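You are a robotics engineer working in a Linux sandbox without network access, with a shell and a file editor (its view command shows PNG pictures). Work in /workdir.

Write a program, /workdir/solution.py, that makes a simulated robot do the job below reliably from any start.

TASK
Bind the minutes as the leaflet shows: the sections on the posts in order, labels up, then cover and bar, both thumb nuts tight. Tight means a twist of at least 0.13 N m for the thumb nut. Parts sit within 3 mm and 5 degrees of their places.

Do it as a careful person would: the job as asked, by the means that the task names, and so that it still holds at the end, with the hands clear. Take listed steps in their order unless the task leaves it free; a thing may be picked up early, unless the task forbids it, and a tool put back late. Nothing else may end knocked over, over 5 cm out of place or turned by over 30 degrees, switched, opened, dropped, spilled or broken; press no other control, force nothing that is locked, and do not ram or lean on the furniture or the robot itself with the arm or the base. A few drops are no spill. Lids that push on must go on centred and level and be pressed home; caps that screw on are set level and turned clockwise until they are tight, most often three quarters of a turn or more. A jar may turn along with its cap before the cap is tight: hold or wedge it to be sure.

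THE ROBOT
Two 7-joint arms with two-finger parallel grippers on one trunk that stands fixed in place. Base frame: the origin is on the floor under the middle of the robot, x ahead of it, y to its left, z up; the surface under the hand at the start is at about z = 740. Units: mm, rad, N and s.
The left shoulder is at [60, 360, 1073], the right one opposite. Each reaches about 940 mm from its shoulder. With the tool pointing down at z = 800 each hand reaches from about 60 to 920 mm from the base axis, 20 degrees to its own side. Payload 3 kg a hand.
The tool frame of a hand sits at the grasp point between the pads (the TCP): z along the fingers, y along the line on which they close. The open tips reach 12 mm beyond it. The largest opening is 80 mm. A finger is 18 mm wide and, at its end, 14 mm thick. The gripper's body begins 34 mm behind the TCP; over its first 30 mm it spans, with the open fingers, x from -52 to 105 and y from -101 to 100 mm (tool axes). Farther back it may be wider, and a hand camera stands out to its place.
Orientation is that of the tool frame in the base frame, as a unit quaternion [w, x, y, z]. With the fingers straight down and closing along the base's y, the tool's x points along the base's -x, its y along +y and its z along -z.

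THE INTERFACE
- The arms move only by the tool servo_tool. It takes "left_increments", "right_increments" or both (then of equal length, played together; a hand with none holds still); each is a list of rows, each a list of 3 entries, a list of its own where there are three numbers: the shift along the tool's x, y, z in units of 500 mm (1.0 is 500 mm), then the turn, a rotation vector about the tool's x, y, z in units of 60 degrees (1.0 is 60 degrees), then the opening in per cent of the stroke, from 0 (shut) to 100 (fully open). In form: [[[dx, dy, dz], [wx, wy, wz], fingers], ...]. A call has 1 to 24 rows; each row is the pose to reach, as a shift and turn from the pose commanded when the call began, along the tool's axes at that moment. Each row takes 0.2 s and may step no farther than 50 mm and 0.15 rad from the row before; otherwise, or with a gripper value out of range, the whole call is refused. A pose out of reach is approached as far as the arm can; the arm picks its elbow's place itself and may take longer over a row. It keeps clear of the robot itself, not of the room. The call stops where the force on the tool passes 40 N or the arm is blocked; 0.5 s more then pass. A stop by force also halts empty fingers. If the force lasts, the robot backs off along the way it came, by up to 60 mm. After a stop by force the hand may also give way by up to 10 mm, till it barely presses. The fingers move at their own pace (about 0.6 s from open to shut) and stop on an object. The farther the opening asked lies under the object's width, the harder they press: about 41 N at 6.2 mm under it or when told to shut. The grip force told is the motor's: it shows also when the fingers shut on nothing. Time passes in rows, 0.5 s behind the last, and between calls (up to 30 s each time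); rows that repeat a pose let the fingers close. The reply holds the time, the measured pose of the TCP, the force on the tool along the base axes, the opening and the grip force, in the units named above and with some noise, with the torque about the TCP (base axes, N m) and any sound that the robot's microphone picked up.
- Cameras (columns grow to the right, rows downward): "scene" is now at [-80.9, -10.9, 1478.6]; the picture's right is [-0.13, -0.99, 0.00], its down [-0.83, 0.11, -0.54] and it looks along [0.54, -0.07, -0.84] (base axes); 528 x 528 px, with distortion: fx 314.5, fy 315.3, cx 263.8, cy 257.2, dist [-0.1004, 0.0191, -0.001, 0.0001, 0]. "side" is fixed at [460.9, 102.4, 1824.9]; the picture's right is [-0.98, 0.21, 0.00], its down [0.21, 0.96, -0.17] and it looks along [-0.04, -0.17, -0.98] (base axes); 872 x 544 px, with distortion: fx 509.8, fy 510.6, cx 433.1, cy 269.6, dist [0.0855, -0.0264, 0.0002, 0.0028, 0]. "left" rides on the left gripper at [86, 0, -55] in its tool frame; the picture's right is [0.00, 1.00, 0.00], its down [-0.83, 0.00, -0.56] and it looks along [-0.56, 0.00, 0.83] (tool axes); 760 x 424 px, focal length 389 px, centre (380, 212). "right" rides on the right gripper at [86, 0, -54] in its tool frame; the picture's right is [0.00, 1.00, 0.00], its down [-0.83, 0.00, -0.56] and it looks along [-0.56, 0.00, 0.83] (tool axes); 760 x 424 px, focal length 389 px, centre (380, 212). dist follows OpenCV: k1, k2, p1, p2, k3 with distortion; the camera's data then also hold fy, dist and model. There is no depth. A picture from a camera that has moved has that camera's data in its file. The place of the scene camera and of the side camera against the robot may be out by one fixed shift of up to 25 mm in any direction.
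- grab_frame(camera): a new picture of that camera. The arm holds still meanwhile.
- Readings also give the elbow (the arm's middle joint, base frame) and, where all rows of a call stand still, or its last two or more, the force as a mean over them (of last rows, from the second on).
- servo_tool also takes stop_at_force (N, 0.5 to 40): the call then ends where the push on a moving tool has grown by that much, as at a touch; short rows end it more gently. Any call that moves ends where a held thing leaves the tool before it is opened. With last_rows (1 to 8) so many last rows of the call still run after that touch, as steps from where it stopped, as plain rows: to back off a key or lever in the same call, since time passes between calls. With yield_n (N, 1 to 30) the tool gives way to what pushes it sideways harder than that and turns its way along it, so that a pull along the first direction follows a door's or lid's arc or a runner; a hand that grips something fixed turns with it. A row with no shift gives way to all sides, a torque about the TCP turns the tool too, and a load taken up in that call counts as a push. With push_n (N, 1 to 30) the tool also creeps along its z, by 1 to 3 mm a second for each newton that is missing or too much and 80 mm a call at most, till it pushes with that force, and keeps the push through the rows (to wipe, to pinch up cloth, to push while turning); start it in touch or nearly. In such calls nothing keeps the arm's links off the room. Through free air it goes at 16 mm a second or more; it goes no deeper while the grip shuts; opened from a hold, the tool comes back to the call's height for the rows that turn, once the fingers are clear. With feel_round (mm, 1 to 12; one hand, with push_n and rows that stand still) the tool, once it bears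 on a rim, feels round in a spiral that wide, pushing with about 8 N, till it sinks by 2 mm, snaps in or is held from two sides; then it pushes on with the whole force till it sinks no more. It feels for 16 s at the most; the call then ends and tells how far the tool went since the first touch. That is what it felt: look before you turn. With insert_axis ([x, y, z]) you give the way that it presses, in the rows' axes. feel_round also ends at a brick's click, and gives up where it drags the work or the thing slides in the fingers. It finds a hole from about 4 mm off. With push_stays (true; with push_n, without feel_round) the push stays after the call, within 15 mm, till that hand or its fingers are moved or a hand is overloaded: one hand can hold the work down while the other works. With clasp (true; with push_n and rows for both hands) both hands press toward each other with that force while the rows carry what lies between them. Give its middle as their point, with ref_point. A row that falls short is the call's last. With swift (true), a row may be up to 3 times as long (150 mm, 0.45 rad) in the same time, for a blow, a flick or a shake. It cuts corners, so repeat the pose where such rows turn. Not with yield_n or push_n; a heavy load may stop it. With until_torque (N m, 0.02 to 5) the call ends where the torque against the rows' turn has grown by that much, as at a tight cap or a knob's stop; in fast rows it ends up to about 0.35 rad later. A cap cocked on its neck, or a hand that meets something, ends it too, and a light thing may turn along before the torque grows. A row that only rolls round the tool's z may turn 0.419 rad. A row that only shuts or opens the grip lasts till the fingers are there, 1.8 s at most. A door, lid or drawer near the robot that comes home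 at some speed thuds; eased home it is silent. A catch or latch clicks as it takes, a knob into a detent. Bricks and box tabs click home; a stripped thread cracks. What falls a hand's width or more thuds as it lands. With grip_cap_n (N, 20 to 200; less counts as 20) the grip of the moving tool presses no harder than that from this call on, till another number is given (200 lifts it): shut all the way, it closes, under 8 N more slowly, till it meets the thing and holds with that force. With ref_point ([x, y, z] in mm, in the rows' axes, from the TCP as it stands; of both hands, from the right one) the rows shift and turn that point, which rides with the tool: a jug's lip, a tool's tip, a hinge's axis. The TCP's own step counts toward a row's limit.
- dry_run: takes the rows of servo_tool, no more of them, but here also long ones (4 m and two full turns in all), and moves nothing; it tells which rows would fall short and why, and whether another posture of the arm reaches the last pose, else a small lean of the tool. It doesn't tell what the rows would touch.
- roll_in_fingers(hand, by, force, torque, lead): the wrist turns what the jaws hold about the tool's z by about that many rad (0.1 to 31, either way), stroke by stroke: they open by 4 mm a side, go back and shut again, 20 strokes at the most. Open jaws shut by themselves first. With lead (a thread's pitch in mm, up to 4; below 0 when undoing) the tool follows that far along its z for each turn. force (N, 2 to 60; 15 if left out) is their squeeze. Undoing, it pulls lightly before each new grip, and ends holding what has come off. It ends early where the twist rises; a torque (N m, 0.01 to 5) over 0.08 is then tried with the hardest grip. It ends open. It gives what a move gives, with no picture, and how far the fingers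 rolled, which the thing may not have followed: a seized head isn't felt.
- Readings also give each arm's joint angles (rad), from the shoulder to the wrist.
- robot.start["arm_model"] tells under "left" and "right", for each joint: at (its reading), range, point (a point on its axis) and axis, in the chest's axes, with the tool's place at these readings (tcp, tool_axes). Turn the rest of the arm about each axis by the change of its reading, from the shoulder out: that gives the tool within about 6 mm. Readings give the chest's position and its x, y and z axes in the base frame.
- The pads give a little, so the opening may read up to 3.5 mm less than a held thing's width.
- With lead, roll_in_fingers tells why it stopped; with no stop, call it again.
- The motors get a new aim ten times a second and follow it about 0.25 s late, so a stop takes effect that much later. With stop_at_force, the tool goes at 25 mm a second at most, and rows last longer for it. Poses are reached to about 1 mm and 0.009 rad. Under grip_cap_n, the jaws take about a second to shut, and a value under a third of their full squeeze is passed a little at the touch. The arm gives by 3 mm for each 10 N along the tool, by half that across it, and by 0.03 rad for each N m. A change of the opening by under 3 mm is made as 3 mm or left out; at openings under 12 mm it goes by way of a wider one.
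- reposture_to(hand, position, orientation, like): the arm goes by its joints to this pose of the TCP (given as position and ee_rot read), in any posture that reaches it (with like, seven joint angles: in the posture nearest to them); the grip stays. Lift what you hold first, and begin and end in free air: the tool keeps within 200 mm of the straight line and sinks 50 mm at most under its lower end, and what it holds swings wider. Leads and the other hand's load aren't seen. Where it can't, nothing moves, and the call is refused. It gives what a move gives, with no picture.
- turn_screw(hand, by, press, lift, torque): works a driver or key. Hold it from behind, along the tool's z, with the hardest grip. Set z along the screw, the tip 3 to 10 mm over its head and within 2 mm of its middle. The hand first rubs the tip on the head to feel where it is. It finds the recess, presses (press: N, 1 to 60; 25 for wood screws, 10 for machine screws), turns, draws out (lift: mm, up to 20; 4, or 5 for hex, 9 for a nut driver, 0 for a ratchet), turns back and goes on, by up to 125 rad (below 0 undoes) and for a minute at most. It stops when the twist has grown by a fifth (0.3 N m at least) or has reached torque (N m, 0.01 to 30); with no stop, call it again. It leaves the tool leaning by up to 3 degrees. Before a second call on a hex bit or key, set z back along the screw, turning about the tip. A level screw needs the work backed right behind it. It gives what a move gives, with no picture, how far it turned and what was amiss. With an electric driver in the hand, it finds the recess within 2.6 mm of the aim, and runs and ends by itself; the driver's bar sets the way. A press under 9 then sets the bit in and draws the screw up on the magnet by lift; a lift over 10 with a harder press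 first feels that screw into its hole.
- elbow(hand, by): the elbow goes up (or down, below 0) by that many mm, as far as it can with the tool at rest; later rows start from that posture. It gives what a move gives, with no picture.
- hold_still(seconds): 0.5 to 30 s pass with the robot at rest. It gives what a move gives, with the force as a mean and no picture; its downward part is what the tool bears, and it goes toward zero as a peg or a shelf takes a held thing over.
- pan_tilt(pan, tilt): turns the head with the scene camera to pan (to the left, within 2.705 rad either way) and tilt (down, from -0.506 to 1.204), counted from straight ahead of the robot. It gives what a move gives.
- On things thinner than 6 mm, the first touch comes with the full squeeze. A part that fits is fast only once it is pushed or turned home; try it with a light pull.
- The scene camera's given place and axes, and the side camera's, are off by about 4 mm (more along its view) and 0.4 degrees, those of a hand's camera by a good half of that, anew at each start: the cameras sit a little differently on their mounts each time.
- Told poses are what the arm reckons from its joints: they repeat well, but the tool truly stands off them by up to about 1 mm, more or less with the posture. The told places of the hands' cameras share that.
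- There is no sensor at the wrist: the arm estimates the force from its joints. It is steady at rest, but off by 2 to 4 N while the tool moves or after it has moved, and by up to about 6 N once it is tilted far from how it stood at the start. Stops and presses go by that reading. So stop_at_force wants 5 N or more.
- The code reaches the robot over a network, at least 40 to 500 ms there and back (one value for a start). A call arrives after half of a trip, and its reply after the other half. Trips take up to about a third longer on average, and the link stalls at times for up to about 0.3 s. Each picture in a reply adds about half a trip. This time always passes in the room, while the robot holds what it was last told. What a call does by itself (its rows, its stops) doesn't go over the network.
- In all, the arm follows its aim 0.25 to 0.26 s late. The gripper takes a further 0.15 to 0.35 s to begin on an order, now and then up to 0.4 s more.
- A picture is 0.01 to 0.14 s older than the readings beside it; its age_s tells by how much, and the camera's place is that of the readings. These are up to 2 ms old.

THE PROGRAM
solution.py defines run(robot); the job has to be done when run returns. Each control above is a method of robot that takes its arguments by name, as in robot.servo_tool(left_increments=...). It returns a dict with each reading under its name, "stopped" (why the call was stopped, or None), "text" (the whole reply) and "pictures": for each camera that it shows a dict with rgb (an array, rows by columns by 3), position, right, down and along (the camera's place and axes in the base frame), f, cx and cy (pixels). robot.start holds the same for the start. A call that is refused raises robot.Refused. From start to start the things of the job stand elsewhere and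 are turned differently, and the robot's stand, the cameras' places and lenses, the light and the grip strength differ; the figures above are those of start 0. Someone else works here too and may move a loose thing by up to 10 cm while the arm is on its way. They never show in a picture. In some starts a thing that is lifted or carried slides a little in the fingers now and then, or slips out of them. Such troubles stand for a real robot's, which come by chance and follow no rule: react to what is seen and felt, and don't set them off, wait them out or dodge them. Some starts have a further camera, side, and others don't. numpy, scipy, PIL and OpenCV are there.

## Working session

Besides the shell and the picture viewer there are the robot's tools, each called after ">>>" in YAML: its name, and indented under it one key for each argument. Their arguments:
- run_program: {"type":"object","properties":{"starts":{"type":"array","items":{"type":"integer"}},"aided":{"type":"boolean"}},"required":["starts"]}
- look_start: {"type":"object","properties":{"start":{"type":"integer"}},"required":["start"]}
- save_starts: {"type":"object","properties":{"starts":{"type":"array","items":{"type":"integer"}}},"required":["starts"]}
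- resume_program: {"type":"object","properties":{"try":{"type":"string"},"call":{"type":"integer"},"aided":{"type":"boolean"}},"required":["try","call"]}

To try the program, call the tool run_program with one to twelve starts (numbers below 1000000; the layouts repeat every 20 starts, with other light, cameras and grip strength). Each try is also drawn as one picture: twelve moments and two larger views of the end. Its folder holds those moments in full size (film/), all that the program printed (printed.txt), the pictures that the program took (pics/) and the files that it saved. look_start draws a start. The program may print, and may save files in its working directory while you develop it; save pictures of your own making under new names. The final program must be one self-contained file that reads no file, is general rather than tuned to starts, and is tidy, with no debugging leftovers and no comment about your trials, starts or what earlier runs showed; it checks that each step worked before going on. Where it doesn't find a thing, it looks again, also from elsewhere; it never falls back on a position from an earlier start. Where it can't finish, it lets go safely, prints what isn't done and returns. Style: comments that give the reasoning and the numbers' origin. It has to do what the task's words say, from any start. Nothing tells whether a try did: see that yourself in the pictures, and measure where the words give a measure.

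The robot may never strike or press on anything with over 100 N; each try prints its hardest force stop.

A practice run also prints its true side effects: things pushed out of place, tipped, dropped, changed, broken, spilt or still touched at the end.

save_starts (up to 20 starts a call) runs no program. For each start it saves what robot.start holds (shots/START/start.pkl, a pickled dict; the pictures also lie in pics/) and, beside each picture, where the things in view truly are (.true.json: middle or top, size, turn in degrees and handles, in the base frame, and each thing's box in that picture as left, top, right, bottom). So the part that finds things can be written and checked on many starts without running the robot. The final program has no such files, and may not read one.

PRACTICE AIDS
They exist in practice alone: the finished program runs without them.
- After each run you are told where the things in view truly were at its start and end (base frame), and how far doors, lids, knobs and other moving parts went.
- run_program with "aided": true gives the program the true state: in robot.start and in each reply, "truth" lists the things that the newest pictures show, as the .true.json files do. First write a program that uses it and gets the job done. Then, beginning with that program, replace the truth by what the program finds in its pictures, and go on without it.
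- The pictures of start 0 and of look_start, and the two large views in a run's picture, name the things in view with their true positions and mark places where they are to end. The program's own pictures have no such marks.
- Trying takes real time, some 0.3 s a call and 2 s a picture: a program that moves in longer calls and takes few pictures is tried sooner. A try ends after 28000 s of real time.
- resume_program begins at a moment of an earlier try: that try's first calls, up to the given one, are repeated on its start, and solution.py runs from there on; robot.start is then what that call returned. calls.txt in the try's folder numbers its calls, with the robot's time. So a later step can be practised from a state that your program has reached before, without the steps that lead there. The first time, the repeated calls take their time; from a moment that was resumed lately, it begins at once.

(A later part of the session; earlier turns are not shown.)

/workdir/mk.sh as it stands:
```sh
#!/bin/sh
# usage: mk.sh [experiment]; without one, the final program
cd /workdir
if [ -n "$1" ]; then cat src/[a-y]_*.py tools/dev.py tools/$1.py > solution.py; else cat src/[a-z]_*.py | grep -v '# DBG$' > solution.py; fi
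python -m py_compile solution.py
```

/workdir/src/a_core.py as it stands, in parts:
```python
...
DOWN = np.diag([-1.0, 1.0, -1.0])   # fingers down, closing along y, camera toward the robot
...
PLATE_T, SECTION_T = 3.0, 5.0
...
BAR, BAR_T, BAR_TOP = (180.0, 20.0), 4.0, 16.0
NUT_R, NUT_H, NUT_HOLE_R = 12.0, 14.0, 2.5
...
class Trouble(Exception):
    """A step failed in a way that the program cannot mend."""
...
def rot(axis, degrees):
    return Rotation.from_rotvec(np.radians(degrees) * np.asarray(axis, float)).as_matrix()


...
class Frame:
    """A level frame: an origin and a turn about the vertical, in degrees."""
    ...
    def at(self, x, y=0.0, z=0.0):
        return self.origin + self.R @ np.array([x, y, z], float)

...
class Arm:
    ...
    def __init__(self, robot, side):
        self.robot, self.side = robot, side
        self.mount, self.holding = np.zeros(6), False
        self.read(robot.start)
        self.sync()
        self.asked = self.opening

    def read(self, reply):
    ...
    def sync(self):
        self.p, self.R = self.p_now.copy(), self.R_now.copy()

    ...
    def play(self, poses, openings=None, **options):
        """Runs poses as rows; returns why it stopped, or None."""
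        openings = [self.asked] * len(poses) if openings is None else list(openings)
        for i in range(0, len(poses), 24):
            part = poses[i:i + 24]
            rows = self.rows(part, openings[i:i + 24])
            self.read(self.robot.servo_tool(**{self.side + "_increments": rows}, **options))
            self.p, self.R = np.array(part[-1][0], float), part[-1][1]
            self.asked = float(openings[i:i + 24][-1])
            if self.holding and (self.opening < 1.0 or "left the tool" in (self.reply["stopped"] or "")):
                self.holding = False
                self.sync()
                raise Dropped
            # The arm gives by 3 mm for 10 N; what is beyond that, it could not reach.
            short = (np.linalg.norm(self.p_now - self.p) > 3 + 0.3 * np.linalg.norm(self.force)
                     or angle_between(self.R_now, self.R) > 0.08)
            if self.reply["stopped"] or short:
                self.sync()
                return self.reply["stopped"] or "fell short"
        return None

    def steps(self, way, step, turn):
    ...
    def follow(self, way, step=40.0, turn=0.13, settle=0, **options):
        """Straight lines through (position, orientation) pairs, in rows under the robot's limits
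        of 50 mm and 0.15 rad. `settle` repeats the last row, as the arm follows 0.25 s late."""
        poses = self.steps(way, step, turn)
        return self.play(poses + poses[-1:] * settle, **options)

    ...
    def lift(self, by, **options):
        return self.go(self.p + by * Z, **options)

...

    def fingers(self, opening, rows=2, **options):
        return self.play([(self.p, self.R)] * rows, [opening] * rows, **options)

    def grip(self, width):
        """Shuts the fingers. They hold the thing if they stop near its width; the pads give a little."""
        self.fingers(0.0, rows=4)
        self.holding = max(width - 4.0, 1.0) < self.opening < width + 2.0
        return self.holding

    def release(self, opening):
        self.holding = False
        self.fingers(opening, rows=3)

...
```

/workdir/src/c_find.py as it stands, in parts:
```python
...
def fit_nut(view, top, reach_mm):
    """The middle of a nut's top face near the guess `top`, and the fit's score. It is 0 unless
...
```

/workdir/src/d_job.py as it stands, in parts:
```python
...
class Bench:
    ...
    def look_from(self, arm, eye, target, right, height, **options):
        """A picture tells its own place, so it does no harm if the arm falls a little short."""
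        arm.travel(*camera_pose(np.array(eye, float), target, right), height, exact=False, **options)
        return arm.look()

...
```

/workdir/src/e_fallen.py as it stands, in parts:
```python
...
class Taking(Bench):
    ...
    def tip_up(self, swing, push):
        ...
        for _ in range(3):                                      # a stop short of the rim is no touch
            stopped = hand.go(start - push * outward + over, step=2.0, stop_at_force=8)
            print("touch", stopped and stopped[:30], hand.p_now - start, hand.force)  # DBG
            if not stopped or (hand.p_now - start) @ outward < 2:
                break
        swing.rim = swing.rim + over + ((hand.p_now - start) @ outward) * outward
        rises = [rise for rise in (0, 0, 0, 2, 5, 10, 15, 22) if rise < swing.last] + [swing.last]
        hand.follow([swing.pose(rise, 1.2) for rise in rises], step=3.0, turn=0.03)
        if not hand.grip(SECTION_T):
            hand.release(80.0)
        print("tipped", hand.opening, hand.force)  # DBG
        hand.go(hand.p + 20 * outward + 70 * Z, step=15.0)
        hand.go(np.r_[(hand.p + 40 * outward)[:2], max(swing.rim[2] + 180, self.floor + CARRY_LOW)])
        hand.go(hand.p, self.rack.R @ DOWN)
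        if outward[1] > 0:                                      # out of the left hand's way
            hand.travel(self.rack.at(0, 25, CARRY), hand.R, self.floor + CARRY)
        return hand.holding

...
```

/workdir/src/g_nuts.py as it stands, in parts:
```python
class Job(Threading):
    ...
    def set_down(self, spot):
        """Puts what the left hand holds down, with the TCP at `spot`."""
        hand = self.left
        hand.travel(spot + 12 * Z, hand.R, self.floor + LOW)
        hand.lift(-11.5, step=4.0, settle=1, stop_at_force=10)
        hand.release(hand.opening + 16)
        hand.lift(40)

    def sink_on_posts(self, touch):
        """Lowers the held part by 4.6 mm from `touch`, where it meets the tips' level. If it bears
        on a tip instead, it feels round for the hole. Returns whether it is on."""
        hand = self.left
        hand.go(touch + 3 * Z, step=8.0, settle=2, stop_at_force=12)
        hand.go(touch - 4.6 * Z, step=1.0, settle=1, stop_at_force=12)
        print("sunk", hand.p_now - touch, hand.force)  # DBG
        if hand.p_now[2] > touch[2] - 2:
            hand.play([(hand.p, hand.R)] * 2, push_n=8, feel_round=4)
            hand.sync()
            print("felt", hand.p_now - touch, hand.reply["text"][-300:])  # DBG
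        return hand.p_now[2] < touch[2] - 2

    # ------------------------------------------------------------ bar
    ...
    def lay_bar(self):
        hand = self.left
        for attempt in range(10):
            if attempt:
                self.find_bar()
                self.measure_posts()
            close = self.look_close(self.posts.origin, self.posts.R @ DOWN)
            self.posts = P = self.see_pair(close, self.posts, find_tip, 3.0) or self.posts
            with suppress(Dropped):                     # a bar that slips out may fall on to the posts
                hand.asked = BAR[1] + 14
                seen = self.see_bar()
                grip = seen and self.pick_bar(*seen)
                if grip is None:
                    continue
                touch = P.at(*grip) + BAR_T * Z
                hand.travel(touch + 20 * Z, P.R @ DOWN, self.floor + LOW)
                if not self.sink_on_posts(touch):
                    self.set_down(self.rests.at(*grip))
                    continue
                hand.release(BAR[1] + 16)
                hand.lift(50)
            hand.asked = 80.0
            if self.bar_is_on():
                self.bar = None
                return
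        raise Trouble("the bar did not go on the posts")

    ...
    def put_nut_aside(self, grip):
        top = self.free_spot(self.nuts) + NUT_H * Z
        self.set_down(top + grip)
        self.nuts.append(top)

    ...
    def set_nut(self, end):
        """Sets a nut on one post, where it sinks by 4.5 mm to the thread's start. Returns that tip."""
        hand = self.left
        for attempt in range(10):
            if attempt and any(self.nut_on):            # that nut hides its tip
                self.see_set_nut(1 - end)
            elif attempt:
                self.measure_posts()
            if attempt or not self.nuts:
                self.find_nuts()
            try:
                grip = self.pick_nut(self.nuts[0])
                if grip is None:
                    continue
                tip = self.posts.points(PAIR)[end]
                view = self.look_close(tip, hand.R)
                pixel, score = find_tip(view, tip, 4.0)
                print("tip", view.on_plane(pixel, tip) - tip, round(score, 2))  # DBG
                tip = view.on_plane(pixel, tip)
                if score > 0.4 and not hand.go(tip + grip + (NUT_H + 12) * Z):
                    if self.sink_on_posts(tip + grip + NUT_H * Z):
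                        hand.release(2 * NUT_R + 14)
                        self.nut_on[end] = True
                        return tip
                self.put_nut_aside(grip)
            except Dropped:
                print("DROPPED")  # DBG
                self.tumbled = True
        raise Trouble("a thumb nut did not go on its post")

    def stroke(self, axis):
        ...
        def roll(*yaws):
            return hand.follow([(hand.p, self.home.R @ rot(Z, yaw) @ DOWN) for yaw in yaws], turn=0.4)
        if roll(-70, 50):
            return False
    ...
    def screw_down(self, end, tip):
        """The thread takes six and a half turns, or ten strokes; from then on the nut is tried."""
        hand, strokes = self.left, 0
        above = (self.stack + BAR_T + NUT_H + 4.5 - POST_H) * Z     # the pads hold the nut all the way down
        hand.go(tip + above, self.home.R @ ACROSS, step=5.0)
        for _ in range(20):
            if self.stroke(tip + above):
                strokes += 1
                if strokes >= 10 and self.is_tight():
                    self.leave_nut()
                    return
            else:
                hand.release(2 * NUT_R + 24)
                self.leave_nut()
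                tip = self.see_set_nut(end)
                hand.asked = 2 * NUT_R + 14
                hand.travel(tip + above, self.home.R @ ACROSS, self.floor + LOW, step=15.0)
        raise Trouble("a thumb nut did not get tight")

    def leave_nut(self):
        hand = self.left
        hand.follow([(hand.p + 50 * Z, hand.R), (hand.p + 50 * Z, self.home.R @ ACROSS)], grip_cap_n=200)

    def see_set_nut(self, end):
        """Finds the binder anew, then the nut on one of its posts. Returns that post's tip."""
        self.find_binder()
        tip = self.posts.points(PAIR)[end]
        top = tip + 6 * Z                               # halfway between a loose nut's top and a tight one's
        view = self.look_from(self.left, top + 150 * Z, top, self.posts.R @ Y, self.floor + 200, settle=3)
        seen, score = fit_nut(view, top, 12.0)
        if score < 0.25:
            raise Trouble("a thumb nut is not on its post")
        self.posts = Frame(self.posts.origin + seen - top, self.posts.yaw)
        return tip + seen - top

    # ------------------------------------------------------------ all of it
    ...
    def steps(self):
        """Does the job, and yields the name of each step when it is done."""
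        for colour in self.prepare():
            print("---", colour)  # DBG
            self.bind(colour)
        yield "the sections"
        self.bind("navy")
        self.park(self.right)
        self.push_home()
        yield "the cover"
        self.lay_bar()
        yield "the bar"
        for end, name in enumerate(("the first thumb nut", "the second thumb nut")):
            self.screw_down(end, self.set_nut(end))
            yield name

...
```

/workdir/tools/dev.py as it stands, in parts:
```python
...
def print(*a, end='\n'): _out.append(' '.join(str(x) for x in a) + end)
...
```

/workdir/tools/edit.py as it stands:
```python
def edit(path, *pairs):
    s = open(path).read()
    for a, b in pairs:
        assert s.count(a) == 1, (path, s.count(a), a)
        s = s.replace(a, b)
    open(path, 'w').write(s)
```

```bash
cd /workdir && python - <<'E'
import sys; sys.path.insert(0,'tools')
from edit import edit
edit('src/a_core.py',
('''    def grip(self, width):
        """Shuts the fingers. They hold the thing if they stop near its width; the pads give a little."""
        self.fingers(0.0, rows=4)
        self.holding = max(width - 4.0, 1.0) < self.opening < width + 2.0
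''','''    def grip(self, width, slack=2.0):
        """Shuts the fingers. They hold the thing if they stop near its width; the pads give a little."""
        self.fingers(0.0, rows=4)
        self.holding = max(width - 4.0, 1.0) < self.opening < width + slack
'''),
('''    def fingers(self,''','''    def ease_off(self, by):
        """A push leaves the commanded pose in doubt by some mm; it shows once the hand is free."""
        self.sync()
        self.lift(by, settle=2)
        self.sync()

    def fingers(self,'''))
edit('src/e_fallen.py',
('''        hand.sync()
        hand.lift(70)

    def bring_near''','''        hand.ease_off(70)

    def bring_near'''),
('''        if not hand.grip(SECTION_T):
            hand.release(80.0)
''','''        if not hand.grip(SECTION_T, slack=15.0):                # till its foot is free it may sit cocked
            hand.release(80.0)
'''))
edit('src/g_nuts.py',
('''        on a tip instead, it feels round for the hole. Returns whether it is on."""''',
'''        on a tip instead, it pushes, and then feels round for the hole. Returns whether it is on."""'''),
('''        if hand.p_now[2] > touch[2] - 2:
            hand.play([(hand.p, hand.R)] * 2, push_n=8, feel_round=4)
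            hand.sync()
            print("felt", hand.p_now - touch, hand.reply["text"][-300:])  # DBG
        return hand.p_now[2] < touch[2] - 2
''','''        if hand.p_now[2] < touch[2] - 2:
            return True
        for options in ({}, {"feel_round": 4}):
            hand.play([(hand.p, hand.R)] * 5, push_n=8, **options)
            print("felt", hand.p_now - touch, hand.force)  # DBG
            if hand.p_now[2] < touch[2] - 3:
                return True
        return False
'''),
('''                if not self.sink_on_posts(touch):
                    self.set_down(self.rests.at(*grip))
                    continue
                hand.release(BAR[1] + 16)
                hand.lift(50)
''','''                if not self.sink_on_posts(touch):
                    hand.ease_off(20)
                    self.set_down(self.rests.at(*grip))
                    continue
                hand.release(BAR[1] + 16)
                hand.ease_off(50)
'''),
('''                    if self.sink_on_posts(tip + grip + NUT_H * Z):
                        hand.release(2 * NUT_R + 14)
                        self.nut_on[end] = True
                        return tip
                self.put_nut_aside(grip)
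''','''                    if self.sink_on_posts(tip + grip + NUT_H * Z):
                        shift = np.r_[(hand.p_now - grip - tip)[:2], 0.0]       # feeling drags the binder
                        hand.release(2 * NUT_R + 14)
                        hand.ease_off(5)
                        self.nut_on[end] = True
                        return tip + shift * (np.linalg.norm(shift) > 1.5)
                hand.ease_off(20)
                self.put_nut_aside(grip)
'''),
('''            return hand.follow([(hand.p, self.home.R @ rot(Z, yaw) @ DOWN) for yaw in yaws], turn=0.4)
''','''            return hand.follow([(axis, self.home.R @ rot(Z, yaw) @ DOWN) for yaw in yaws], turn=0.4)
'''),
('''        """The thread takes six and a half turns, or ten strokes; from then on the nut is tried."""''',
'''        """The thread takes six and a half turns, or ten strokes; from then on the nut is tried.
        Returns False if the nut has come off."""'''),
('''                    self.leave_nut()
                    return
''','''                    self.leave_nut()
                    return True
'''),
('''                tip = self.see_set_nut(end)
''','''                tip = self.see_set_nut(end)
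                if tip is None:
                    return False
'''),
('''        """Finds the binder anew, then the nut on one of its posts. Returns that post's tip."""''',
'''        """Finds the binder anew, then the nut on one of its posts. Returns that post's tip, or None."""'''),
('''        view = self.look_from(self.left, top + 150 * Z, top, self.posts.R @ Y, self.floor + 200, settle=3)
        seen, score = fit_nut(view, top, 12.0)
        if score < 0.25:
            raise Trouble("a thumb nut is not on its post")
        self.posts = Frame(self.posts.origin + seen - top, self.posts.yaw)
        return tip + seen - top
''','''        for eye in ([0, 0, 150], [-30, 0, 180]):
            view = self.look_from(self.left, top + eye, top, self.posts.R @ Y, self.floor + 200, settle=3)
            seen, score = fit_nut(view, top, 12.0)
            print("set nut", seen - top, round(score, 2))  # DBG
            if score > 0.25:
                self.posts = Frame(self.posts.origin + seen - top, self.posts.yaw)
                return tip + seen - top
        return None

    def fasten(self, end):
        for _ in range(3):
            if self.screw_down(end, self.set_nut(end)):
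                return
            self.nut_on[end], self.nuts, self.tumbled = False, [], True
        raise Trouble("a thumb nut does not stay on its post")
'''),
('''            self.screw_down(end, self.set_nut(end))
            yield name''','''            self.fasten(end)
            yield name'''))
E
sed -n '/def sink_on_posts/,/# -----/p;/def stroke/,/def is_tight/p' src/g_nuts.py | head -50
```

```text
    def sink_on_posts(self, touch):
        """Lowers the held part by 4.6 mm from `touch`, where it meets the tips' level. If it bears
        on a tip instead, it pushes, and then feels round for the hole. Returns whether it is on."""
        hand = self.left
        hand.go(touch + 3 * Z, step=8.0, settle=2, stop_at_force=12)
        hand.go(touch - 4.6 * Z, step=1.0, settle=1, stop_at_force=12)
        print("sunk", hand.p_now - touch, hand.force)  # DBG
        if hand.p_now[2] < touch[2] - 2:
            return True
        for options in ({}, {"feel_round": 4}):
            hand.play([(hand.p, hand.R)] * 5, push_n=8, **options)
            print("felt", hand.p_now - touch, hand.force)  # DBG
            if hand.p_now[2] < touch[2] - 3:
                return True
        return False

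    # ------------------------------------------------------------ bar
    def stroke(self, axis):
        """One clockwise stroke of 240 degrees about `axis`. So long a stroke keeps the loose binder
        from creeping away. Returns whether the nut was between the fingers."""
        hand = self.left

        def roll(*yaws):
            return hand.follow([(axis, self.home.R @ rot(Z, yaw) @ DOWN) for yaw in yaws], turn=0.4)
        if roll(-70, 50):
            return False
        # At 32 N the pads slip on the knurl at about 0.27 N m: well tight, and safe for the thread.
        hand.fingers(0.0, grip_cap_n=32)
        if abs(hand.opening - 2 * NUT_R) > 4 or hand.go(axis) or roll(-70, -190):
            return False
        gripped = abs(hand.opening - 2 * NUT_R) < 4
        hand.fingers(2 * NUT_R + 14)
        return gripped

    def is_tight(self):
```

```bash
cd /workdir && python - <<'E'
import sys; sys.path.insert(0,'tools')
from edit import edit
edit('src/a_core.py',
('''    def ease_off(self, by):
        """A push leaves the commanded pose in doubt by some mm; it shows once the hand is free."""
        self.sync()
        self.lift(by, settle=2)
        self.sync()

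''',''),
("self.mount, self.holding = np.zeros(6), False","self.mount, self.holding, self.pushed = np.zeros(6), False, False"),
('''            self.read(self.robot.servo_tool(**{self.side + "_increments": rows}, **options))
''','''            self.read(self.robot.servo_tool(**{self.side + "_increments": rows}, **options))
            moved = np.linalg.norm(part[-1][0] - self.p) > 1
'''),
('''                return self.reply["stopped"] or "fell short"
        return None
''','''                return self.reply["stopped"] or "fell short"
        return None
'''),
('''            if self.reply["stopped"] or short:
                self.sync()
                return''','''            # A push leaves the commanded pose in doubt by some mm, till the hand has moved clear.
            pushing = "push_n" in options
            if self.reply["stopped"] or short or pushing or (self.pushed and moved):
                self.sync()
                self.pushed = pushing or (self.pushed and not moved)
            if self.reply["stopped"] or short:
                return'''))
edit('src/e_fallen.py',("hand.ease_off(70)","hand.lift(70)"))
edit('src/g_nuts.py',("                    hand.ease_off(20)\n                    self.set_down","                    self.set_down"),
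("hand.ease_off(50)","hand.lift(50)"),("                        hand.ease_off(5)\n",""),("                hand.ease_off(20)\n",""))
E
grep -n ease_off src/*.py; sed -n '/def play/,/def steps/p' src/a_core.py; ./mk.sh x6 && echo BUILT
```

```text
    def play(self, poses, openings=None, **options):
        """Runs poses as rows; returns why it stopped, or None."""
        openings = [self.asked] * len(poses) if openings is None else list(openings)
        for i in range(0, len(poses), 24):
            part = poses[i:i + 24]
            rows = self.rows(part, openings[i:i + 24])
            self.read(self.robot.servo_tool(**{self.side + "_increments": rows}, **options))
            moved = np.linalg.norm(part[-1][0] - self.p) > 1
            self.p, self.R = np.array(part[-1][0], float), part[-1][1]
            self.asked = float(openings[i:i + 24][-1])
            if self.holding and (self.opening < 1.0 or "left the tool" in (self.reply["stopped"] or "")):
                self.holding = False
                self.sync()
                raise Dropped
            # The arm gives by 3 mm for 10 N; what is beyond that, it could not reach.
            short = (np.linalg.norm(self.p_now - self.p) > 3 + 0.3 * np.linalg.norm(self.force)
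                     or angle_between(self.R_now, self.R) > 0.08)
            # A push leaves the commanded pose in doubt by some mm, till the hand has moved clear.
            pushing = "push_n" in options
            if self.reply["stopped"] or short or pushing or (self.pushed and moved):
                self.sync()
                self.pushed = pushing or (self.pushed and not moved)
            if self.reply["stopped"] or short:
                return self.reply["stopped"] or "fell short"
        return None

    def steps(self, way, step, turn):
BUILT
```

```bash
cd /workdir && python - <<'E'
import sys; sys.path.insert(0,'tools')
from edit import edit
edit('src/a_core.py',
('''            moved = np.linalg.norm(part[-1][0] - self.p) > 1
''',''),
('''        openings = [self.asked] * len(poses) if openings is None else list(openings)
        for i in''','''        openings = [self.asked] * len(poses) if openings is None else list(openings)
        # A push leaves the commanded pose in doubt by some mm, till the hand has moved clear.
        clears = self.pushed and any(np.linalg.norm(p - self.p) > 1 for p, _ in poses)
        self.pushed = "push_n" in options or (self.pushed and not clears)
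        for i in'''),
('''            # A push leaves the commanded pose in doubt by some mm, till the hand has moved clear.
            pushing = "push_n" in options
            if self.reply["stopped"] or short or pushing or (self.pushed and moved):
                self.sync()
                self.pushed = pushing or (self.pushed and not moved)
            if self.reply["stopped"] or short:
                return self.reply["stopped"] or "fell short"
''','''            if self.reply["stopped"] or short:
                self.sync()
                return self.reply["stopped"] or "fell short"
        if clears or "push_n" in options:
            self.sync()
'''))
E
./mk.sh x6 && echo BUILT
```

```text
BUILT
```

>>> run_program:
  starts: [422,428,433,434,435,436,437,438,439,440,441,442]

```text
start 422: the program ran to its end; ended at 1203 s after 549 calls; force stops 0; side effects: none; picture: runs/085_start422/film.png
truly, at the start (base frame, mm): orange section middle [558.0, -268.0, 829.0], turned 49.0 degrees; purple section middle [558.0, -385.0, 829.0], turned 48.0 degrees; blue section middle [558.0, -190.0, 829.0], turned 47.0 degrees; green section middle [558.0, -307.0, 829.0], turned 46.0 degrees; yellow section middle [558.0, -229.0, 829.0], turned 45.0 degrees; red section middle [558.0, -346.0, 829.0], turned 44.0 degrees; binder cover middle [558.0, -424.0, 825.0], turned -59.0 degrees; clamp bar middle [568.0, 160.0, 763.0], turned -90.0 degrees; thumb nut middle [470.0, 301.0, 756.0], turned -37.0 degrees; thumb nut middle [466.0, 233.0, 756.0], turned -8.0 degrees; binder back middle [573.0, -30.0, 774.0], turned -90.0 degrees; binding board middle [538.0, -50.0, 764.0], turned -90.0 degrees; white lead middle [644.0, -640.0,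 743.0]; white plug middle [735.0, -604.0, 747.0], turned -90.0 degrees; binder leaflet middle [859.0, -98.0, 873.0], turned -101.0 degrees
truly, at the end (base frame, mm): orange section middle [571.0, -34.0, 755.0], turned -90.0 degrees; purple section middle [571.0, -34.0, 760.0], turned -90.0 degrees; blue section middle [571.0, -34.0, 765.0], turned -90.0 degrees; green section middle [571.0, -35.0, 770.0], turned -90.0 degrees; yellow section middle [571.0, -35.0, 775.0], turned -90.0 degrees; red section middle [571.0, -35.0, 780.0], turned -90.0 degrees; binder cover middle [571.0, -29.0, 784.0], turned -89.0 degrees; clamp bar middle [570.0, 33.0, 787.0], turned -89.0 degrees; thumb nut middle [530.0, 33.0, 796.0], turned 143.0 degrees; thumb nut middle [610.0, 34.0, 796.0], turned 128.0 degrees; white lead middle [644.0, -640.0, 743.0]
DONE ['purple@67', 'purple@108', 'purple@130', 'purple@167', 'yellow@287'] slips 2 hookfails 0

start 428: the program ran to its end; ended at 928 s after 433 calls; force stops 0; side effects: none; picture: runs/085_start428/film.png
truly, at the start (base frame, mm): orange section middle [608.0, -218.0, 829.0], turned 38.0 degrees; purple section middle [608.0, -335.0, 829.0], turned 38.0 degrees; blue section middle [608.0, -140.0, 829.0], turned 37.0 degrees; green section middle [608.0, -257.0, 829.0], turned 37.0 degrees; yellow section middle [608.0, -179.0, 829.0], turned 36.0 degrees; red section middle [608.0, -296.0, 829.0], turned 35.0 degrees; binder cover middle [608.0, -374.0, 825.0], turned -49.0 degrees; clamp bar middle [618.0, 210.0, 763.0], turned -90.0 degrees; thumb nut middle [561.0, 369.0, 756.0], turned -43.0 degrees; thumb nut middle [708.0, 307.0, 756.0], turned -145.0 degrees; binder back middle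 [623.0, 20.0, 774.0], turned -90.0 degrees; binding board middle [588.0, 0.0, 764.0], turned -90.0 degrees; binder leaflet middle [910.0, 56.0, 873.0], turned -97.0 degrees; white lead middle [694.0, -590.0, 743.0]
truly, at the end (base frame, mm): orange section middle [622.0, 16.0, 755.0], turned -90.0 degrees; purple section middle [623.0, 16.0, 760.0], turned -90.0 degrees; blue section middle [622.0, 16.0, 765.0], turned -90.0 degrees; green section middle [622.0, 16.0, 770.0], turned -90.0 degrees; yellow section middle [622.0, 16.0, 775.0], turned -90.0 degrees; red section middle [622.0, 16.0, 780.0], turned -90.0 degrees; binder cover middle [622.0, 21.0, 784.0], turned -90.0 degrees; clamp bar middle [621.0, 84.0, 788.0], turned -90.0 degrees; thumb nut middle [561.0, 369.0, 756.0], turned -43.0 degrees; thumb nut middle [582.0, 84.0, 801.0], turned -145.0 degrees
FAILED at call 427 .py", line 1842, in g
    r = f(**kw); s.n += 1
           ~~~~~~~~~~~~^^
Refused: row 1 steps farther than a row can; nothing moved
 ['purple@67', 'purple@108', 'purple@130', 'purple@168', 'purple@205'] slips 1 hookfails 0

start 433: the program ran to its end; ended at 737 s after 370 calls; force stops 0; side effects: none; picture: runs/085_start433/film.png
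truly, at the start (base frame, mm): orange section middle [508.0, -218.0, 829.0], turned 40.0 degrees; purple section middle [508.0, -335.0, 829.0], turned 40.0 degrees; blue section middle [508.0, -140.0, 829.0], turned 39.0 degrees; green section middle [508.0, -257.0, 829.0], turned 38.0 degrees; yellow section middle [508.0, -179.0, 829.0], turned 38.0 degrees; red section middle [508.0, -296.0, 829.0], turned 37.0 degrees; binder cover middle [508.0, -374.0, 825.0], turned -51.0 degrees; clamp bar middle [518.0, 210.0, 763.0], turned -90.0 degrees; thumb nut middle [565.0, 365.0, 756.0], turned 37.0 degrees; thumb nut middle [466.0, 359.0, 756.0], turned 124.0 degrees; binder back middle [523.0, 20.0, 774.0], turned -90.0 degrees; binding board middle [488.0, 0.0, 764.0], turned -90.0 degrees; binder leaflet middle [812.0, -15.0, 873.0], turned -80.0 degrees; white lead middle [594.0, -590.0, 743.0]; white plug middle [685.0, -554.0, 747.0], turned -90.0 degrees
truly, at the end (base frame, mm): orange section middle [524.0, 15.0, 755.0], turned -90.0 degrees; purple section middle [525.0, 15.0, 760.0], turned -90.0 degrees; blue section middle [525.0, 15.0, 765.0], turned -90.0 degrees; green section middle [525.0, 15.0, 770.0], turned -90.0 degrees; yellow section middle [524.0, 15.0, 775.0], turned -90.0 degrees; red section middle [524.0, 15.0, 780.0], turned -90.0 degrees; binder cover middle [525.0, 20.0, 784.0], turned -90.0 degrees; clamp bar middle [525.0, 83.0, 787.0], turned -90.0 degrees; thumb nut middle [484.0, 83.0, 796.0], turned -101.0 degrees; thumb nut middle [564.0, 83.0, 796.0], turned -63.0 degrees; white lead middle [594.0, -590.0, 743.0]
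DONE [] slips 0 hookfails 0

start 434: the program ran to its end; ended at 736 s after 381 calls; force stops 0; side effects: none; picture: runs/085_start434/film.png
truly, at the start (base frame, mm): orange section middle [508.0, -218.0, 829.0], turned 44.0 degrees; purple section middle [508.0, -335.0, 829.0], turned 43.0 degrees; blue section middle [508.0, -140.0, 829.0], turned 42.0 degrees; green section middle [508.0, -257.0, 829.0], turned 41.0 degrees; yellow section middle [508.0, -179.0, 829.0], turned 41.0 degrees; red section middle [508.0, -296.0, 829.0], turned 40.0 degrees; binder cover middle [508.0, -374.0, 825.0], turned -58.0 degrees; clamp bar middle [518.0, 210.0, 763.0], turned -90.0 degrees; thumb nut middle [500.0, 163.0, 756.0], turned 88.0 degrees; thumb nut middle [390.0, 218.0, 756.0], turned -43.0 degrees; binder back middle [523.0, 20.0, 774.0], turned -90.0 degrees; binding board middle [488.0, 0.0, 764.0], turned -90.0 degrees; white lead middle [594.0, -590.0, 743.0]; binder leaflet middle [771.0, -19.0, 873.0], turned -90.0 degrees
truly, at the end (base frame, mm): orange section middle [524.0, 15.0, 755.0], turned -90.0 degrees; purple section middle [523.0, 15.0, 760.0], turned -90.0 degrees; blue section middle [523.0, 15.0, 765.0], turned -90.0 degrees; green section middle [523.0, 15.0, 770.0], turned -90.0 degrees; yellow section middle [523.0, 15.0, 775.0], turned -90.0 degrees; red section middle [523.0, 15.0, 780.0], turned -90.0 degrees; binder cover middle [523.0, 20.0, 784.0], turned -90.0 degrees; clamp bar middle [523.0, 83.0, 787.0], turned -90.0 degrees; thumb nut middle [563.0, 83.0, 796.0], turned -139.0 degrees; thumb nut middle [483.0, 83.0, 796.0], turned 146.0 degrees; white lead middle [594.0, -590.0, 743.0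]
DONE [] slips 0 hookfails 0

start 435: the program ran to its end; ended at 727 s after 370 calls; force stops 0; side effects: none; picture: runs/085_start435/film.png
truly, at the start (base frame, mm): orange section middle [608.0, -168.0, 829.0], turned 44.0 degrees; purple section middle [608.0, -285.0, 829.0], turned 43.0 degrees; blue section middle [608.0, -90.0, 829.0], turned 42.0 degrees; green section middle [608.0, -207.0, 829.0], turned 42.0 degrees; yellow section middle [608.0, -129.0, 829.0], turned 41.0 degrees; red section middle [608.0, -246.0, 829.0], turned 40.0 degrees; binder cover middle [608.0, -324.0, 825.0], turned -55.0 degrees; clamp bar middle [618.0, 260.0, 763.0], turned -90.0 degrees; thumb nut middle [605.0, 342.0, 756.0], turned 69.0 degrees; thumb nut middle [525.0, 402.0, 756.0], turned 100.0 degrees; binder back middle [623.0, 70.0, 774.0], turned -90.0 degrees; binding board middle [588.0, 50.0, 764.0], turned -90.0 degrees; white lead middle [694.0, -540.0, 743.0]; white plug middle [785.0, -504.0, 747.0], turned -90.0 degrees; white plug middle [785.0, -576.0, 747.0], turned -90.0 degrees; binder leaflet middle [906.0, 130.0, 873.0], turned -89.0 degrees
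truly, at the end (base frame, mm): orange section middle [623.0, 68.0, 755.0], turned -90.0 degrees; purple section middle [623.0, 68.0, 760.0], turned -90.0 degrees; blue section middle [623.0, 68.0, 765.0], turned -90.0 degrees; green section middle [623.0, 68.0, 770.0], turned -90.0 degrees; yellow section middle [623.0, 68.0, 775.0], turned -90.0 degrees; red section middle [623.0, 68.0, 780.0], turned -90.0 degrees; binder cover middle [623.0, 73.0, 784.0], turned -90.0 degrees; clamp bar middle [623.0, 136.0, 787.0], turned -90.0 degrees; thumb nut middle [583.0, 136.0, 796.0], turned -107.0 degrees; thumb nut middle [663.0, 136.0, 796.0], turned -124.0 degrees
DONE [] slips 0 hookfails 0

start 436: the program ran to its end; ended at 741 s after 372 calls; force stops 0; side effects: none; picture: runs/085_start436/film.png
truly, at the start (base frame, mm): orange section middle [458.0, -218.0, 829.0], turned 38.0 degrees; purple section middle [458.0, -335.0, 829.0], turned 38.0 degrees; blue section middle [458.0, -140.0, 829.0], turned 37.0 degrees; green section middle [458.0, -257.0, 829.0], turned 36.0 degrees; yellow section middle [458.0, -179.0, 829.0], turned 36.0 degrees; red section middle [458.0, -296.0, 829.0], turned 35.0 degrees; binder cover middle [458.0, -374.0, 825.0], turned -49.0 degrees; clamp bar middle [468.0, 210.0, 763.0], turned -90.0 degrees; thumb nut middle [422.0, 379.0, 756.0], turned 111.0 degrees; thumb nut middle [561.0, 346.0, 756.0], turned -145.0 degrees; binder leaflet middle [763.0, 39.0, 873.0], turned -83.0 degrees; binder back middle [473.0, 20.0, 774.0], turned -90.0 degrees; white plug middle [635.0, -554.0, 747.0], turned -90.0 degrees; loudspeaker middle [763.0, -550.0, 816.0], turned -90.0 degrees; white lead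 middle [544.0, -590.0, 743.0]; binding board middle [438.0, 0.0, 764.0], turned -90.0 degrees
truly, at the end (base frame, mm): orange section middle [473.0, 13.0, 755.0], turned -90.0 degrees; purple section middle [472.0, 14.0, 760.0], turned -90.0 degrees; blue section middle [472.0, 14.0, 765.0], turned -90.0 degrees; green section middle [473.0, 14.0, 770.0], turned -90.0 degrees; yellow section middle [472.0, 14.0, 775.0], turned -90.0 degrees; red section middle [472.0, 13.0, 780.0], turned -90.0 degrees; binder cover middle [472.0, 19.0, 784.0], turned -90.0 degrees; clamp bar middle [472.0, 81.0, 787.0], turned -90.0 degrees; thumb nut middle [512.0, 82.0, 796.0], turned -114.0 degrees; thumb nut middle [432.0, 81.0, 796.0], turned 35.0 degrees; white lead middle [544.0, -590.0, 743.0]; white plug middle [635.0, -554.0, 747.0], turned -90.0 degrees; white plug middle [635.0, -626.0, 747.0], turned -90.0 degrees
DONE [] slips 0 hookfails 0

start 437: the program ran to its end; ended at 700 s after 383 calls; force stops 0; side effects: none; picture: runs/085_start437/film.png
truly, at the start (base frame, mm): orange section middle [558.0, -218.0, 829.0], turned 35.0 degrees; purple section middle [558.0, -335.0, 829.0], turned 34.0 degrees; blue section middle [558.0, -140.0, 829.0], turned 34.0 degrees; green section middle [558.0, -257.0, 829.0], turned 33.0 degrees; yellow section middle [558.0, -179.0, 829.0], turned 32.0 degrees; red section middle [558.0, -296.0, 829.0], turned 32.0 degrees; binder cover middle [558.0, -374.0, 825.0], turned -47.0 degrees; clamp bar middle [568.0, 210.0, 763.0], turned -90.0 degrees; thumb nut middle [675.0, 325.0, 756.0], turned 33.0 degrees; thumb nut middle [583.0, 253.0, 756.0], turned -4.0 degrees; binder back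 middle [573.0, 20.0, 774.0], turned -90.0 degrees; binding board middle [538.0, 0.0, 764.0], turned -90.0 degrees; binder leaflet middle [838.0, 29.0, 873.0], turned -96.0 degrees
truly, at the end (base frame, mm): orange section middle [576.0, 18.0, 755.0], turned -90.0 degrees; purple section middle [575.0, 18.0, 760.0], turned -90.0 degrees; blue section middle [574.0, 18.0, 765.0], turned -90.0 degrees; green section middle [575.0, 18.0, 770.0], turned -90.0 degrees; yellow section middle [575.0, 18.0, 775.0], turned -90.0 degrees; red section middle [575.0, 18.0, 780.0], turned -90.0 degrees; binder cover middle [575.0, 23.0, 784.0], turned -90.0 degrees; clamp bar middle [576.0, 86.0, 787.0], turned -90.0 degrees; thumb nut middle [535.0, 86.0, 796.0], turned -145.0 degrees; thumb nut middle [615.0, 86.0, 796.0], turned 128.0 degrees; white lead middle [644.0, -590.0, 743.0]
DONE [] slips 0 hookfails 0

start 438: the program ran to its end; ended at 975 s after 532 calls; force stops 0; side effects: none; picture: runs/085_start438/film.png
truly, at the start (base frame, mm): orange section middle [458.0, -118.0, 829.0], turned 37.0 degrees; purple section middle [458.0, -235.0, 829.0], turned 36.0 degrees; blue section middle [458.0, -40.0, 829.0], turned 36.0 degrees; green section middle [458.0, -157.0, 829.0], turned 35.0 degrees; yellow section middle [458.0, -79.0, 829.0], turned 35.0 degrees; red section middle [458.0, -196.0, 829.0], turned 34.0 degrees; binder cover middle [458.0, -274.0, 825.0], turned -49.0 degrees; clamp bar middle [468.0, 310.0, 763.0], turned -90.0 degrees; thumb nut middle [452.0, 436.0, 756.0], turned -20.0 degrees; thumb nut middle [538.0, 351.0, 756.0], turned -36.0 degrees; binder back middle [473.0, 120.0, 774.0], turned -90.0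 degrees; binding board middle [438.0, 100.0, 764.0], turned -90.0 degrees; binder leaflet middle [741.0, 52.0, 873.0], turned -94.0 degrees; white plug middle [635.0, -454.0, 747.0], turned -90.0 degrees; loudspeaker middle [763.0, -450.0, 816.0], turned -90.0 degrees; white lead middle [544.0, -490.0, 743.0]
truly, at the end (base frame, mm): orange section middle [473.0, 114.0, 755.0], turned -90.0 degrees; purple section middle [473.0, 115.0, 760.0], turned -90.0 degrees; blue section middle [472.0, 115.0, 765.0], turned -90.0 degrees; green section middle [472.0, 115.0, 770.0], turned -90.0 degrees; yellow section middle [473.0, 114.0, 775.0], turned -90.0 degrees; red section middle [473.0, 114.0, 780.0], turned -90.0 degrees; binder cover middle [473.0, 120.0, 784.0], turned -90.0 degrees; clamp bar middle [473.0, 182.0, 787.0], turned -90.0 degrees; thumb nut middle [512.0, 183.0, 796.0], turned 114.0 degrees; thumb nut middle [432.0, 183.0, 796.0], turned 144.0 degrees; white lead middle [544.0, -490.0, 743.0]; white plug middle [635.0, -454.0, 747.0], turned -90.0 degrees; white plug middle [635.0, -526.0, 747.0], turned -90.0 degrees
DONE ['purple@67', 'purple@106', 'purple@128', 'purple@164'] slips 2 hookfails 0

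start 439: the program ran to its end; ended at 693 s after 387 calls; force stops 0; side effects: none; picture: runs/085_start439/film.png
truly, at the start (base frame, mm): orange section middle [608.0, -218.0, 829.0], turned 40.0 degrees; purple section middle [608.0, -335.0, 829.0], turned 39.0 degrees; blue section middle [608.0, -140.0, 829.0], turned 38.0 degrees; green section middle [608.0, -257.0, 829.0], turned 38.0 degrees; yellow section middle [608.0, -179.0, 829.0], turned 37.0 degrees; red section middle [608.0, -296.0, 829.0], turned 36.0 degrees; binder cover middle [608.0, -374.0, 825.0], turned -54.0 degrees; clamp bar middle [618.0, 210.0, 763.0], turned -90.0 degrees; thumb nut middle [619.0, 128.0, 756.0], turned -55.0 degrees; thumb nut middle [564.0, 266.0, 756.0], turned 57.0 degrees; binder back middle [623.0, 20.0, 774.0], turned -90.0 degrees; binding board middle [588.0, 0.0, 764.0], turned -90.0 degrees; binder leaflet middle [910.0, -6.0, 873.0], turned -82.0 degrees; white lead middle [694.0, -590.0, 743.0]; white plug middle [785.0, -554.0, 747.0], turned -90.0 degrees; white plug middle [785.0, -626.0, 747.0], turned -90.0 degrees
truly, at the end (base frame, mm): orange section middle [623.0, 17.0, 755.0], turned -90.0 degrees; purple section middle [623.0, 17.0, 760.0], turned -90.0 degrees; blue section middle [623.0, 17.0, 765.0], turned -90.0 degrees; green section middle [623.0, 17.0, 770.0], turned -90.0 degrees; yellow section middle [623.0, 17.0, 775.0], turned -90.0 degrees; red section middle [623.0, 17.0, 780.0], turned -90.0 degrees; binder cover middle [623.0, 23.0, 784.0], turned -90.0 degrees; clamp bar middle [623.0, 85.0, 787.0], turned -90.0 degrees; thumb nut middle [663.0, 85.0, 796.0], turned 117.0 degrees;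 thumb nut middle [583.0, 85.0, 796.0], turned -90.0 degrees
DONE [] slips 0 hookfails 0

start 440: the program ran to its end; ended at 688 s after 374 calls; force stops 0; side effects: none; picture: runs/085_start440/film.png
truly, at the start (base frame, mm): orange section middle [408.0, -268.0, 829.0], turned 41.0 degrees; purple section middle [408.0, -385.0, 829.0], turned 40.0 degrees; blue section middle [408.0, -190.0, 829.0], turned 40.0 degrees; green section middle [408.0, -307.0, 829.0], turned 39.0 degrees; yellow section middle [408.0, -229.0, 829.0], turned 38.0 degrees; red section middle [408.0, -346.0, 829.0], turned 38.0 degrees; binder cover middle [408.0, -424.0, 825.0], turned -52.0 degrees; clamp bar middle [418.0, 160.0, 763.0], turned -90.0 degrees; thumb nut middle [484.0, 328.0, 756.0], turned 1.0 degrees; thumb nut middle [319.0, 235.0, 756.0], turned 61.0 degrees; binder back middle [423.0, -30.0, 774.0], turned -90.0 degrees; binder leaflet middle [715.0, -41.0, 873.0], turned -79.0 degrees; binding board middle [388.0, -50.0, 764.0], turned -90.0 degrees; white plug middle [585.0, -604.0, 747.0], turned -90.0 degrees; white lead middle [494.0, -640.0, 743.0]; loudspeaker middle [713.0, -600.0, 816.0], turned -90.0 degrees
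truly, at the end (base frame, mm): orange section middle [423.0, -33.0, 755.0], turned -90.0 degrees; purple section middle [423.0, -33.0, 760.0], turned -90.0 degrees; blue section middle [423.0, -33.0, 765.0], turned -90.0 degrees; green section middle [423.0, -33.0, 770.0], turned -90.0 degrees; yellow section middle [423.0, -33.0, 775.0], turned -90.0 degrees; red section middle [423.0, -33.0, 780.0], turned -90.0 degrees; binder cover middle [423.0, -28.0, 784.0], turned -90.0 degrees; clamp bar middle [423.0, 35.0, 787.0], turned -90.0 degrees; thumb nut middle [383.0, 35.0, 796.0], turned -178.0 degrees; thumb nut middle [463.0, 35.0, 796.0], turned -169.0 degrees; white lead middle [494.0, -640.0, 743.0]; white plug middle [585.0, -604.0, 747.0], turned -90.0 degrees; white plug middle [585.0, -676.0, 747.0], turned -90.0 degrees; loudspeaker middle [713.0, -600.0, 816.0], turned -90.0 degrees
DONE [] slips 0 hookfails 0

start 441: the program ran to its end; ended at 822 s after 450 calls; force stops 0; side effects: none; picture: runs/085_start441/film.png
truly, at the start (base frame, mm): orange section middle [558.0, -168.0, 829.0], turned 39.0 degrees; purple section middle [558.0, -285.0, 829.0], turned 38.0 degrees; blue section middle [558.0, -90.0, 829.0], turned 37.0 degrees; green section middle [558.0, -207.0, 829.0], turned 37.0 degrees; yellow section middle [558.0, -129.0, 829.0], turned 36.0 degrees; red section middle [558.0, -246.0, 829.0], turned 35.0 degrees; binder cover middle [558.0, -324.0, 825.0], turned -52.0 degrees; clamp bar middle [568.0, 260.0, 763.0], turned -90.0 degrees; thumb nut middle [691.0, 250.0, 756.0], turned 149.0 degrees; thumb nut middle [435.0, 351.0, 756.0], turned 84.0 degrees; binder back middle [573.0, 70.0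, 774.0], turned -90.0 degrees; binding board middle [538.0, 50.0, 764.0], turned -90.0 degrees; white lead middle [644.0, -540.0, 743.0]; white plug middle [735.0, -504.0, 747.0], turned -90.0 degrees; binder leaflet middle [821.0, -41.0, 873.0], turned -93.0 degrees; white plug middle [735.0, -576.0, 747.0], turned -90.0 degrees
truly, at the end (base frame, mm): orange section middle [573.0, 67.0, 755.0], turned -90.0 degrees; purple section middle [573.0, 67.0, 760.0], turned -90.0 degrees; blue section middle [573.0, 67.0, 765.0], turned -90.0 degrees; green section middle [573.0, 67.0, 770.0], turned -90.0 degrees; yellow section middle [573.0, 67.0, 775.0], turned -90.0 degrees; red section middle [572.0, 67.0, 780.0], turned -90.0 degrees; binder cover middle [573.0, 72.0, 784.0], turned -90.0 degrees; clamp bar middle [572.0, 135.0, 787.0], turned -90.0 degrees; thumb nut middle [612.0, 135.0, 796.0], turned -77.0 degrees; thumb nut middle [532.0, 134.0, 796.0], turned -80.0 degrees; white lead middle [644.0, -540.0, 743.0]
DONE ['red@227', 'red@248'] slips 0 hookfails 0

start 442: the program ran to its end; ended at 713 s after 389 calls; force stops 0; side effects: none; picture: runs/085_start442/film.png
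truly, at the start (base frame, mm): orange section middle [558.0, -268.0, 829.0], turned 49.0 degrees; purple section middle [558.0, -385.0, 829.0], turned 48.0 degrees; blue section middle [558.0, -190.0, 829.0], turned 47.0 degrees; green section middle [558.0, -307.0, 829.0], turned 46.0 degrees; yellow section middle [558.0, -229.0, 829.0], turned 45.0 degrees; red section middle [558.0, -346.0, 829.0], turned 44.0 degrees; binder cover middle [558.0, -424.0, 825.0], turned -59.0 degrees; clamp bar middle [568.0, 160.0, 763.0], turned -90.0 degrees; thumb nut middle [470.0, 301.0, 756.0], turned -37.0 degrees; thumb nut middle [466.0, 233.0, 756.0], turned -8.0 degrees; binder back middle [573.0, -30.0, 774.0], turned -90.0 degrees; binding board middle [538.0, -50.0, 764.0], turned -90.0 degrees; white lead middle [644.0, -640.0, 743.0]; binder leaflet middle [859.0, -99.0, 873.0], turned -101.0 degrees
truly, at the end (base frame, mm): orange section middle [573.0, -33.0, 755.0], turned -90.0 degrees; purple section middle [572.0, -33.0, 760.0], turned -90.0 degrees; blue section middle [572.0, -34.0, 765.0], turned -90.0 degrees; green section middle [572.0, -34.0, 770.0], turned -90.0 degrees; yellow section middle [573.0, -34.0, 775.0], turned -90.0 degrees; red section middle [573.0, -34.0, 780.0], turned -90.0 degrees; binder cover middle [573.0, -28.0, 784.0], turned -90.0 degrees; clamp bar middle [572.0, 35.0, 787.0], turned -90.0 degrees; thumb nut middle [533.0, 35.0, 796.0], turned 168.0 degrees; thumb nut middle [613.0, 34.0, 796.0], turned 132.0 degrees; white lead middle [644.0, -640.0, 743.0]
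DONE [] slips 0 hookfails 0
```

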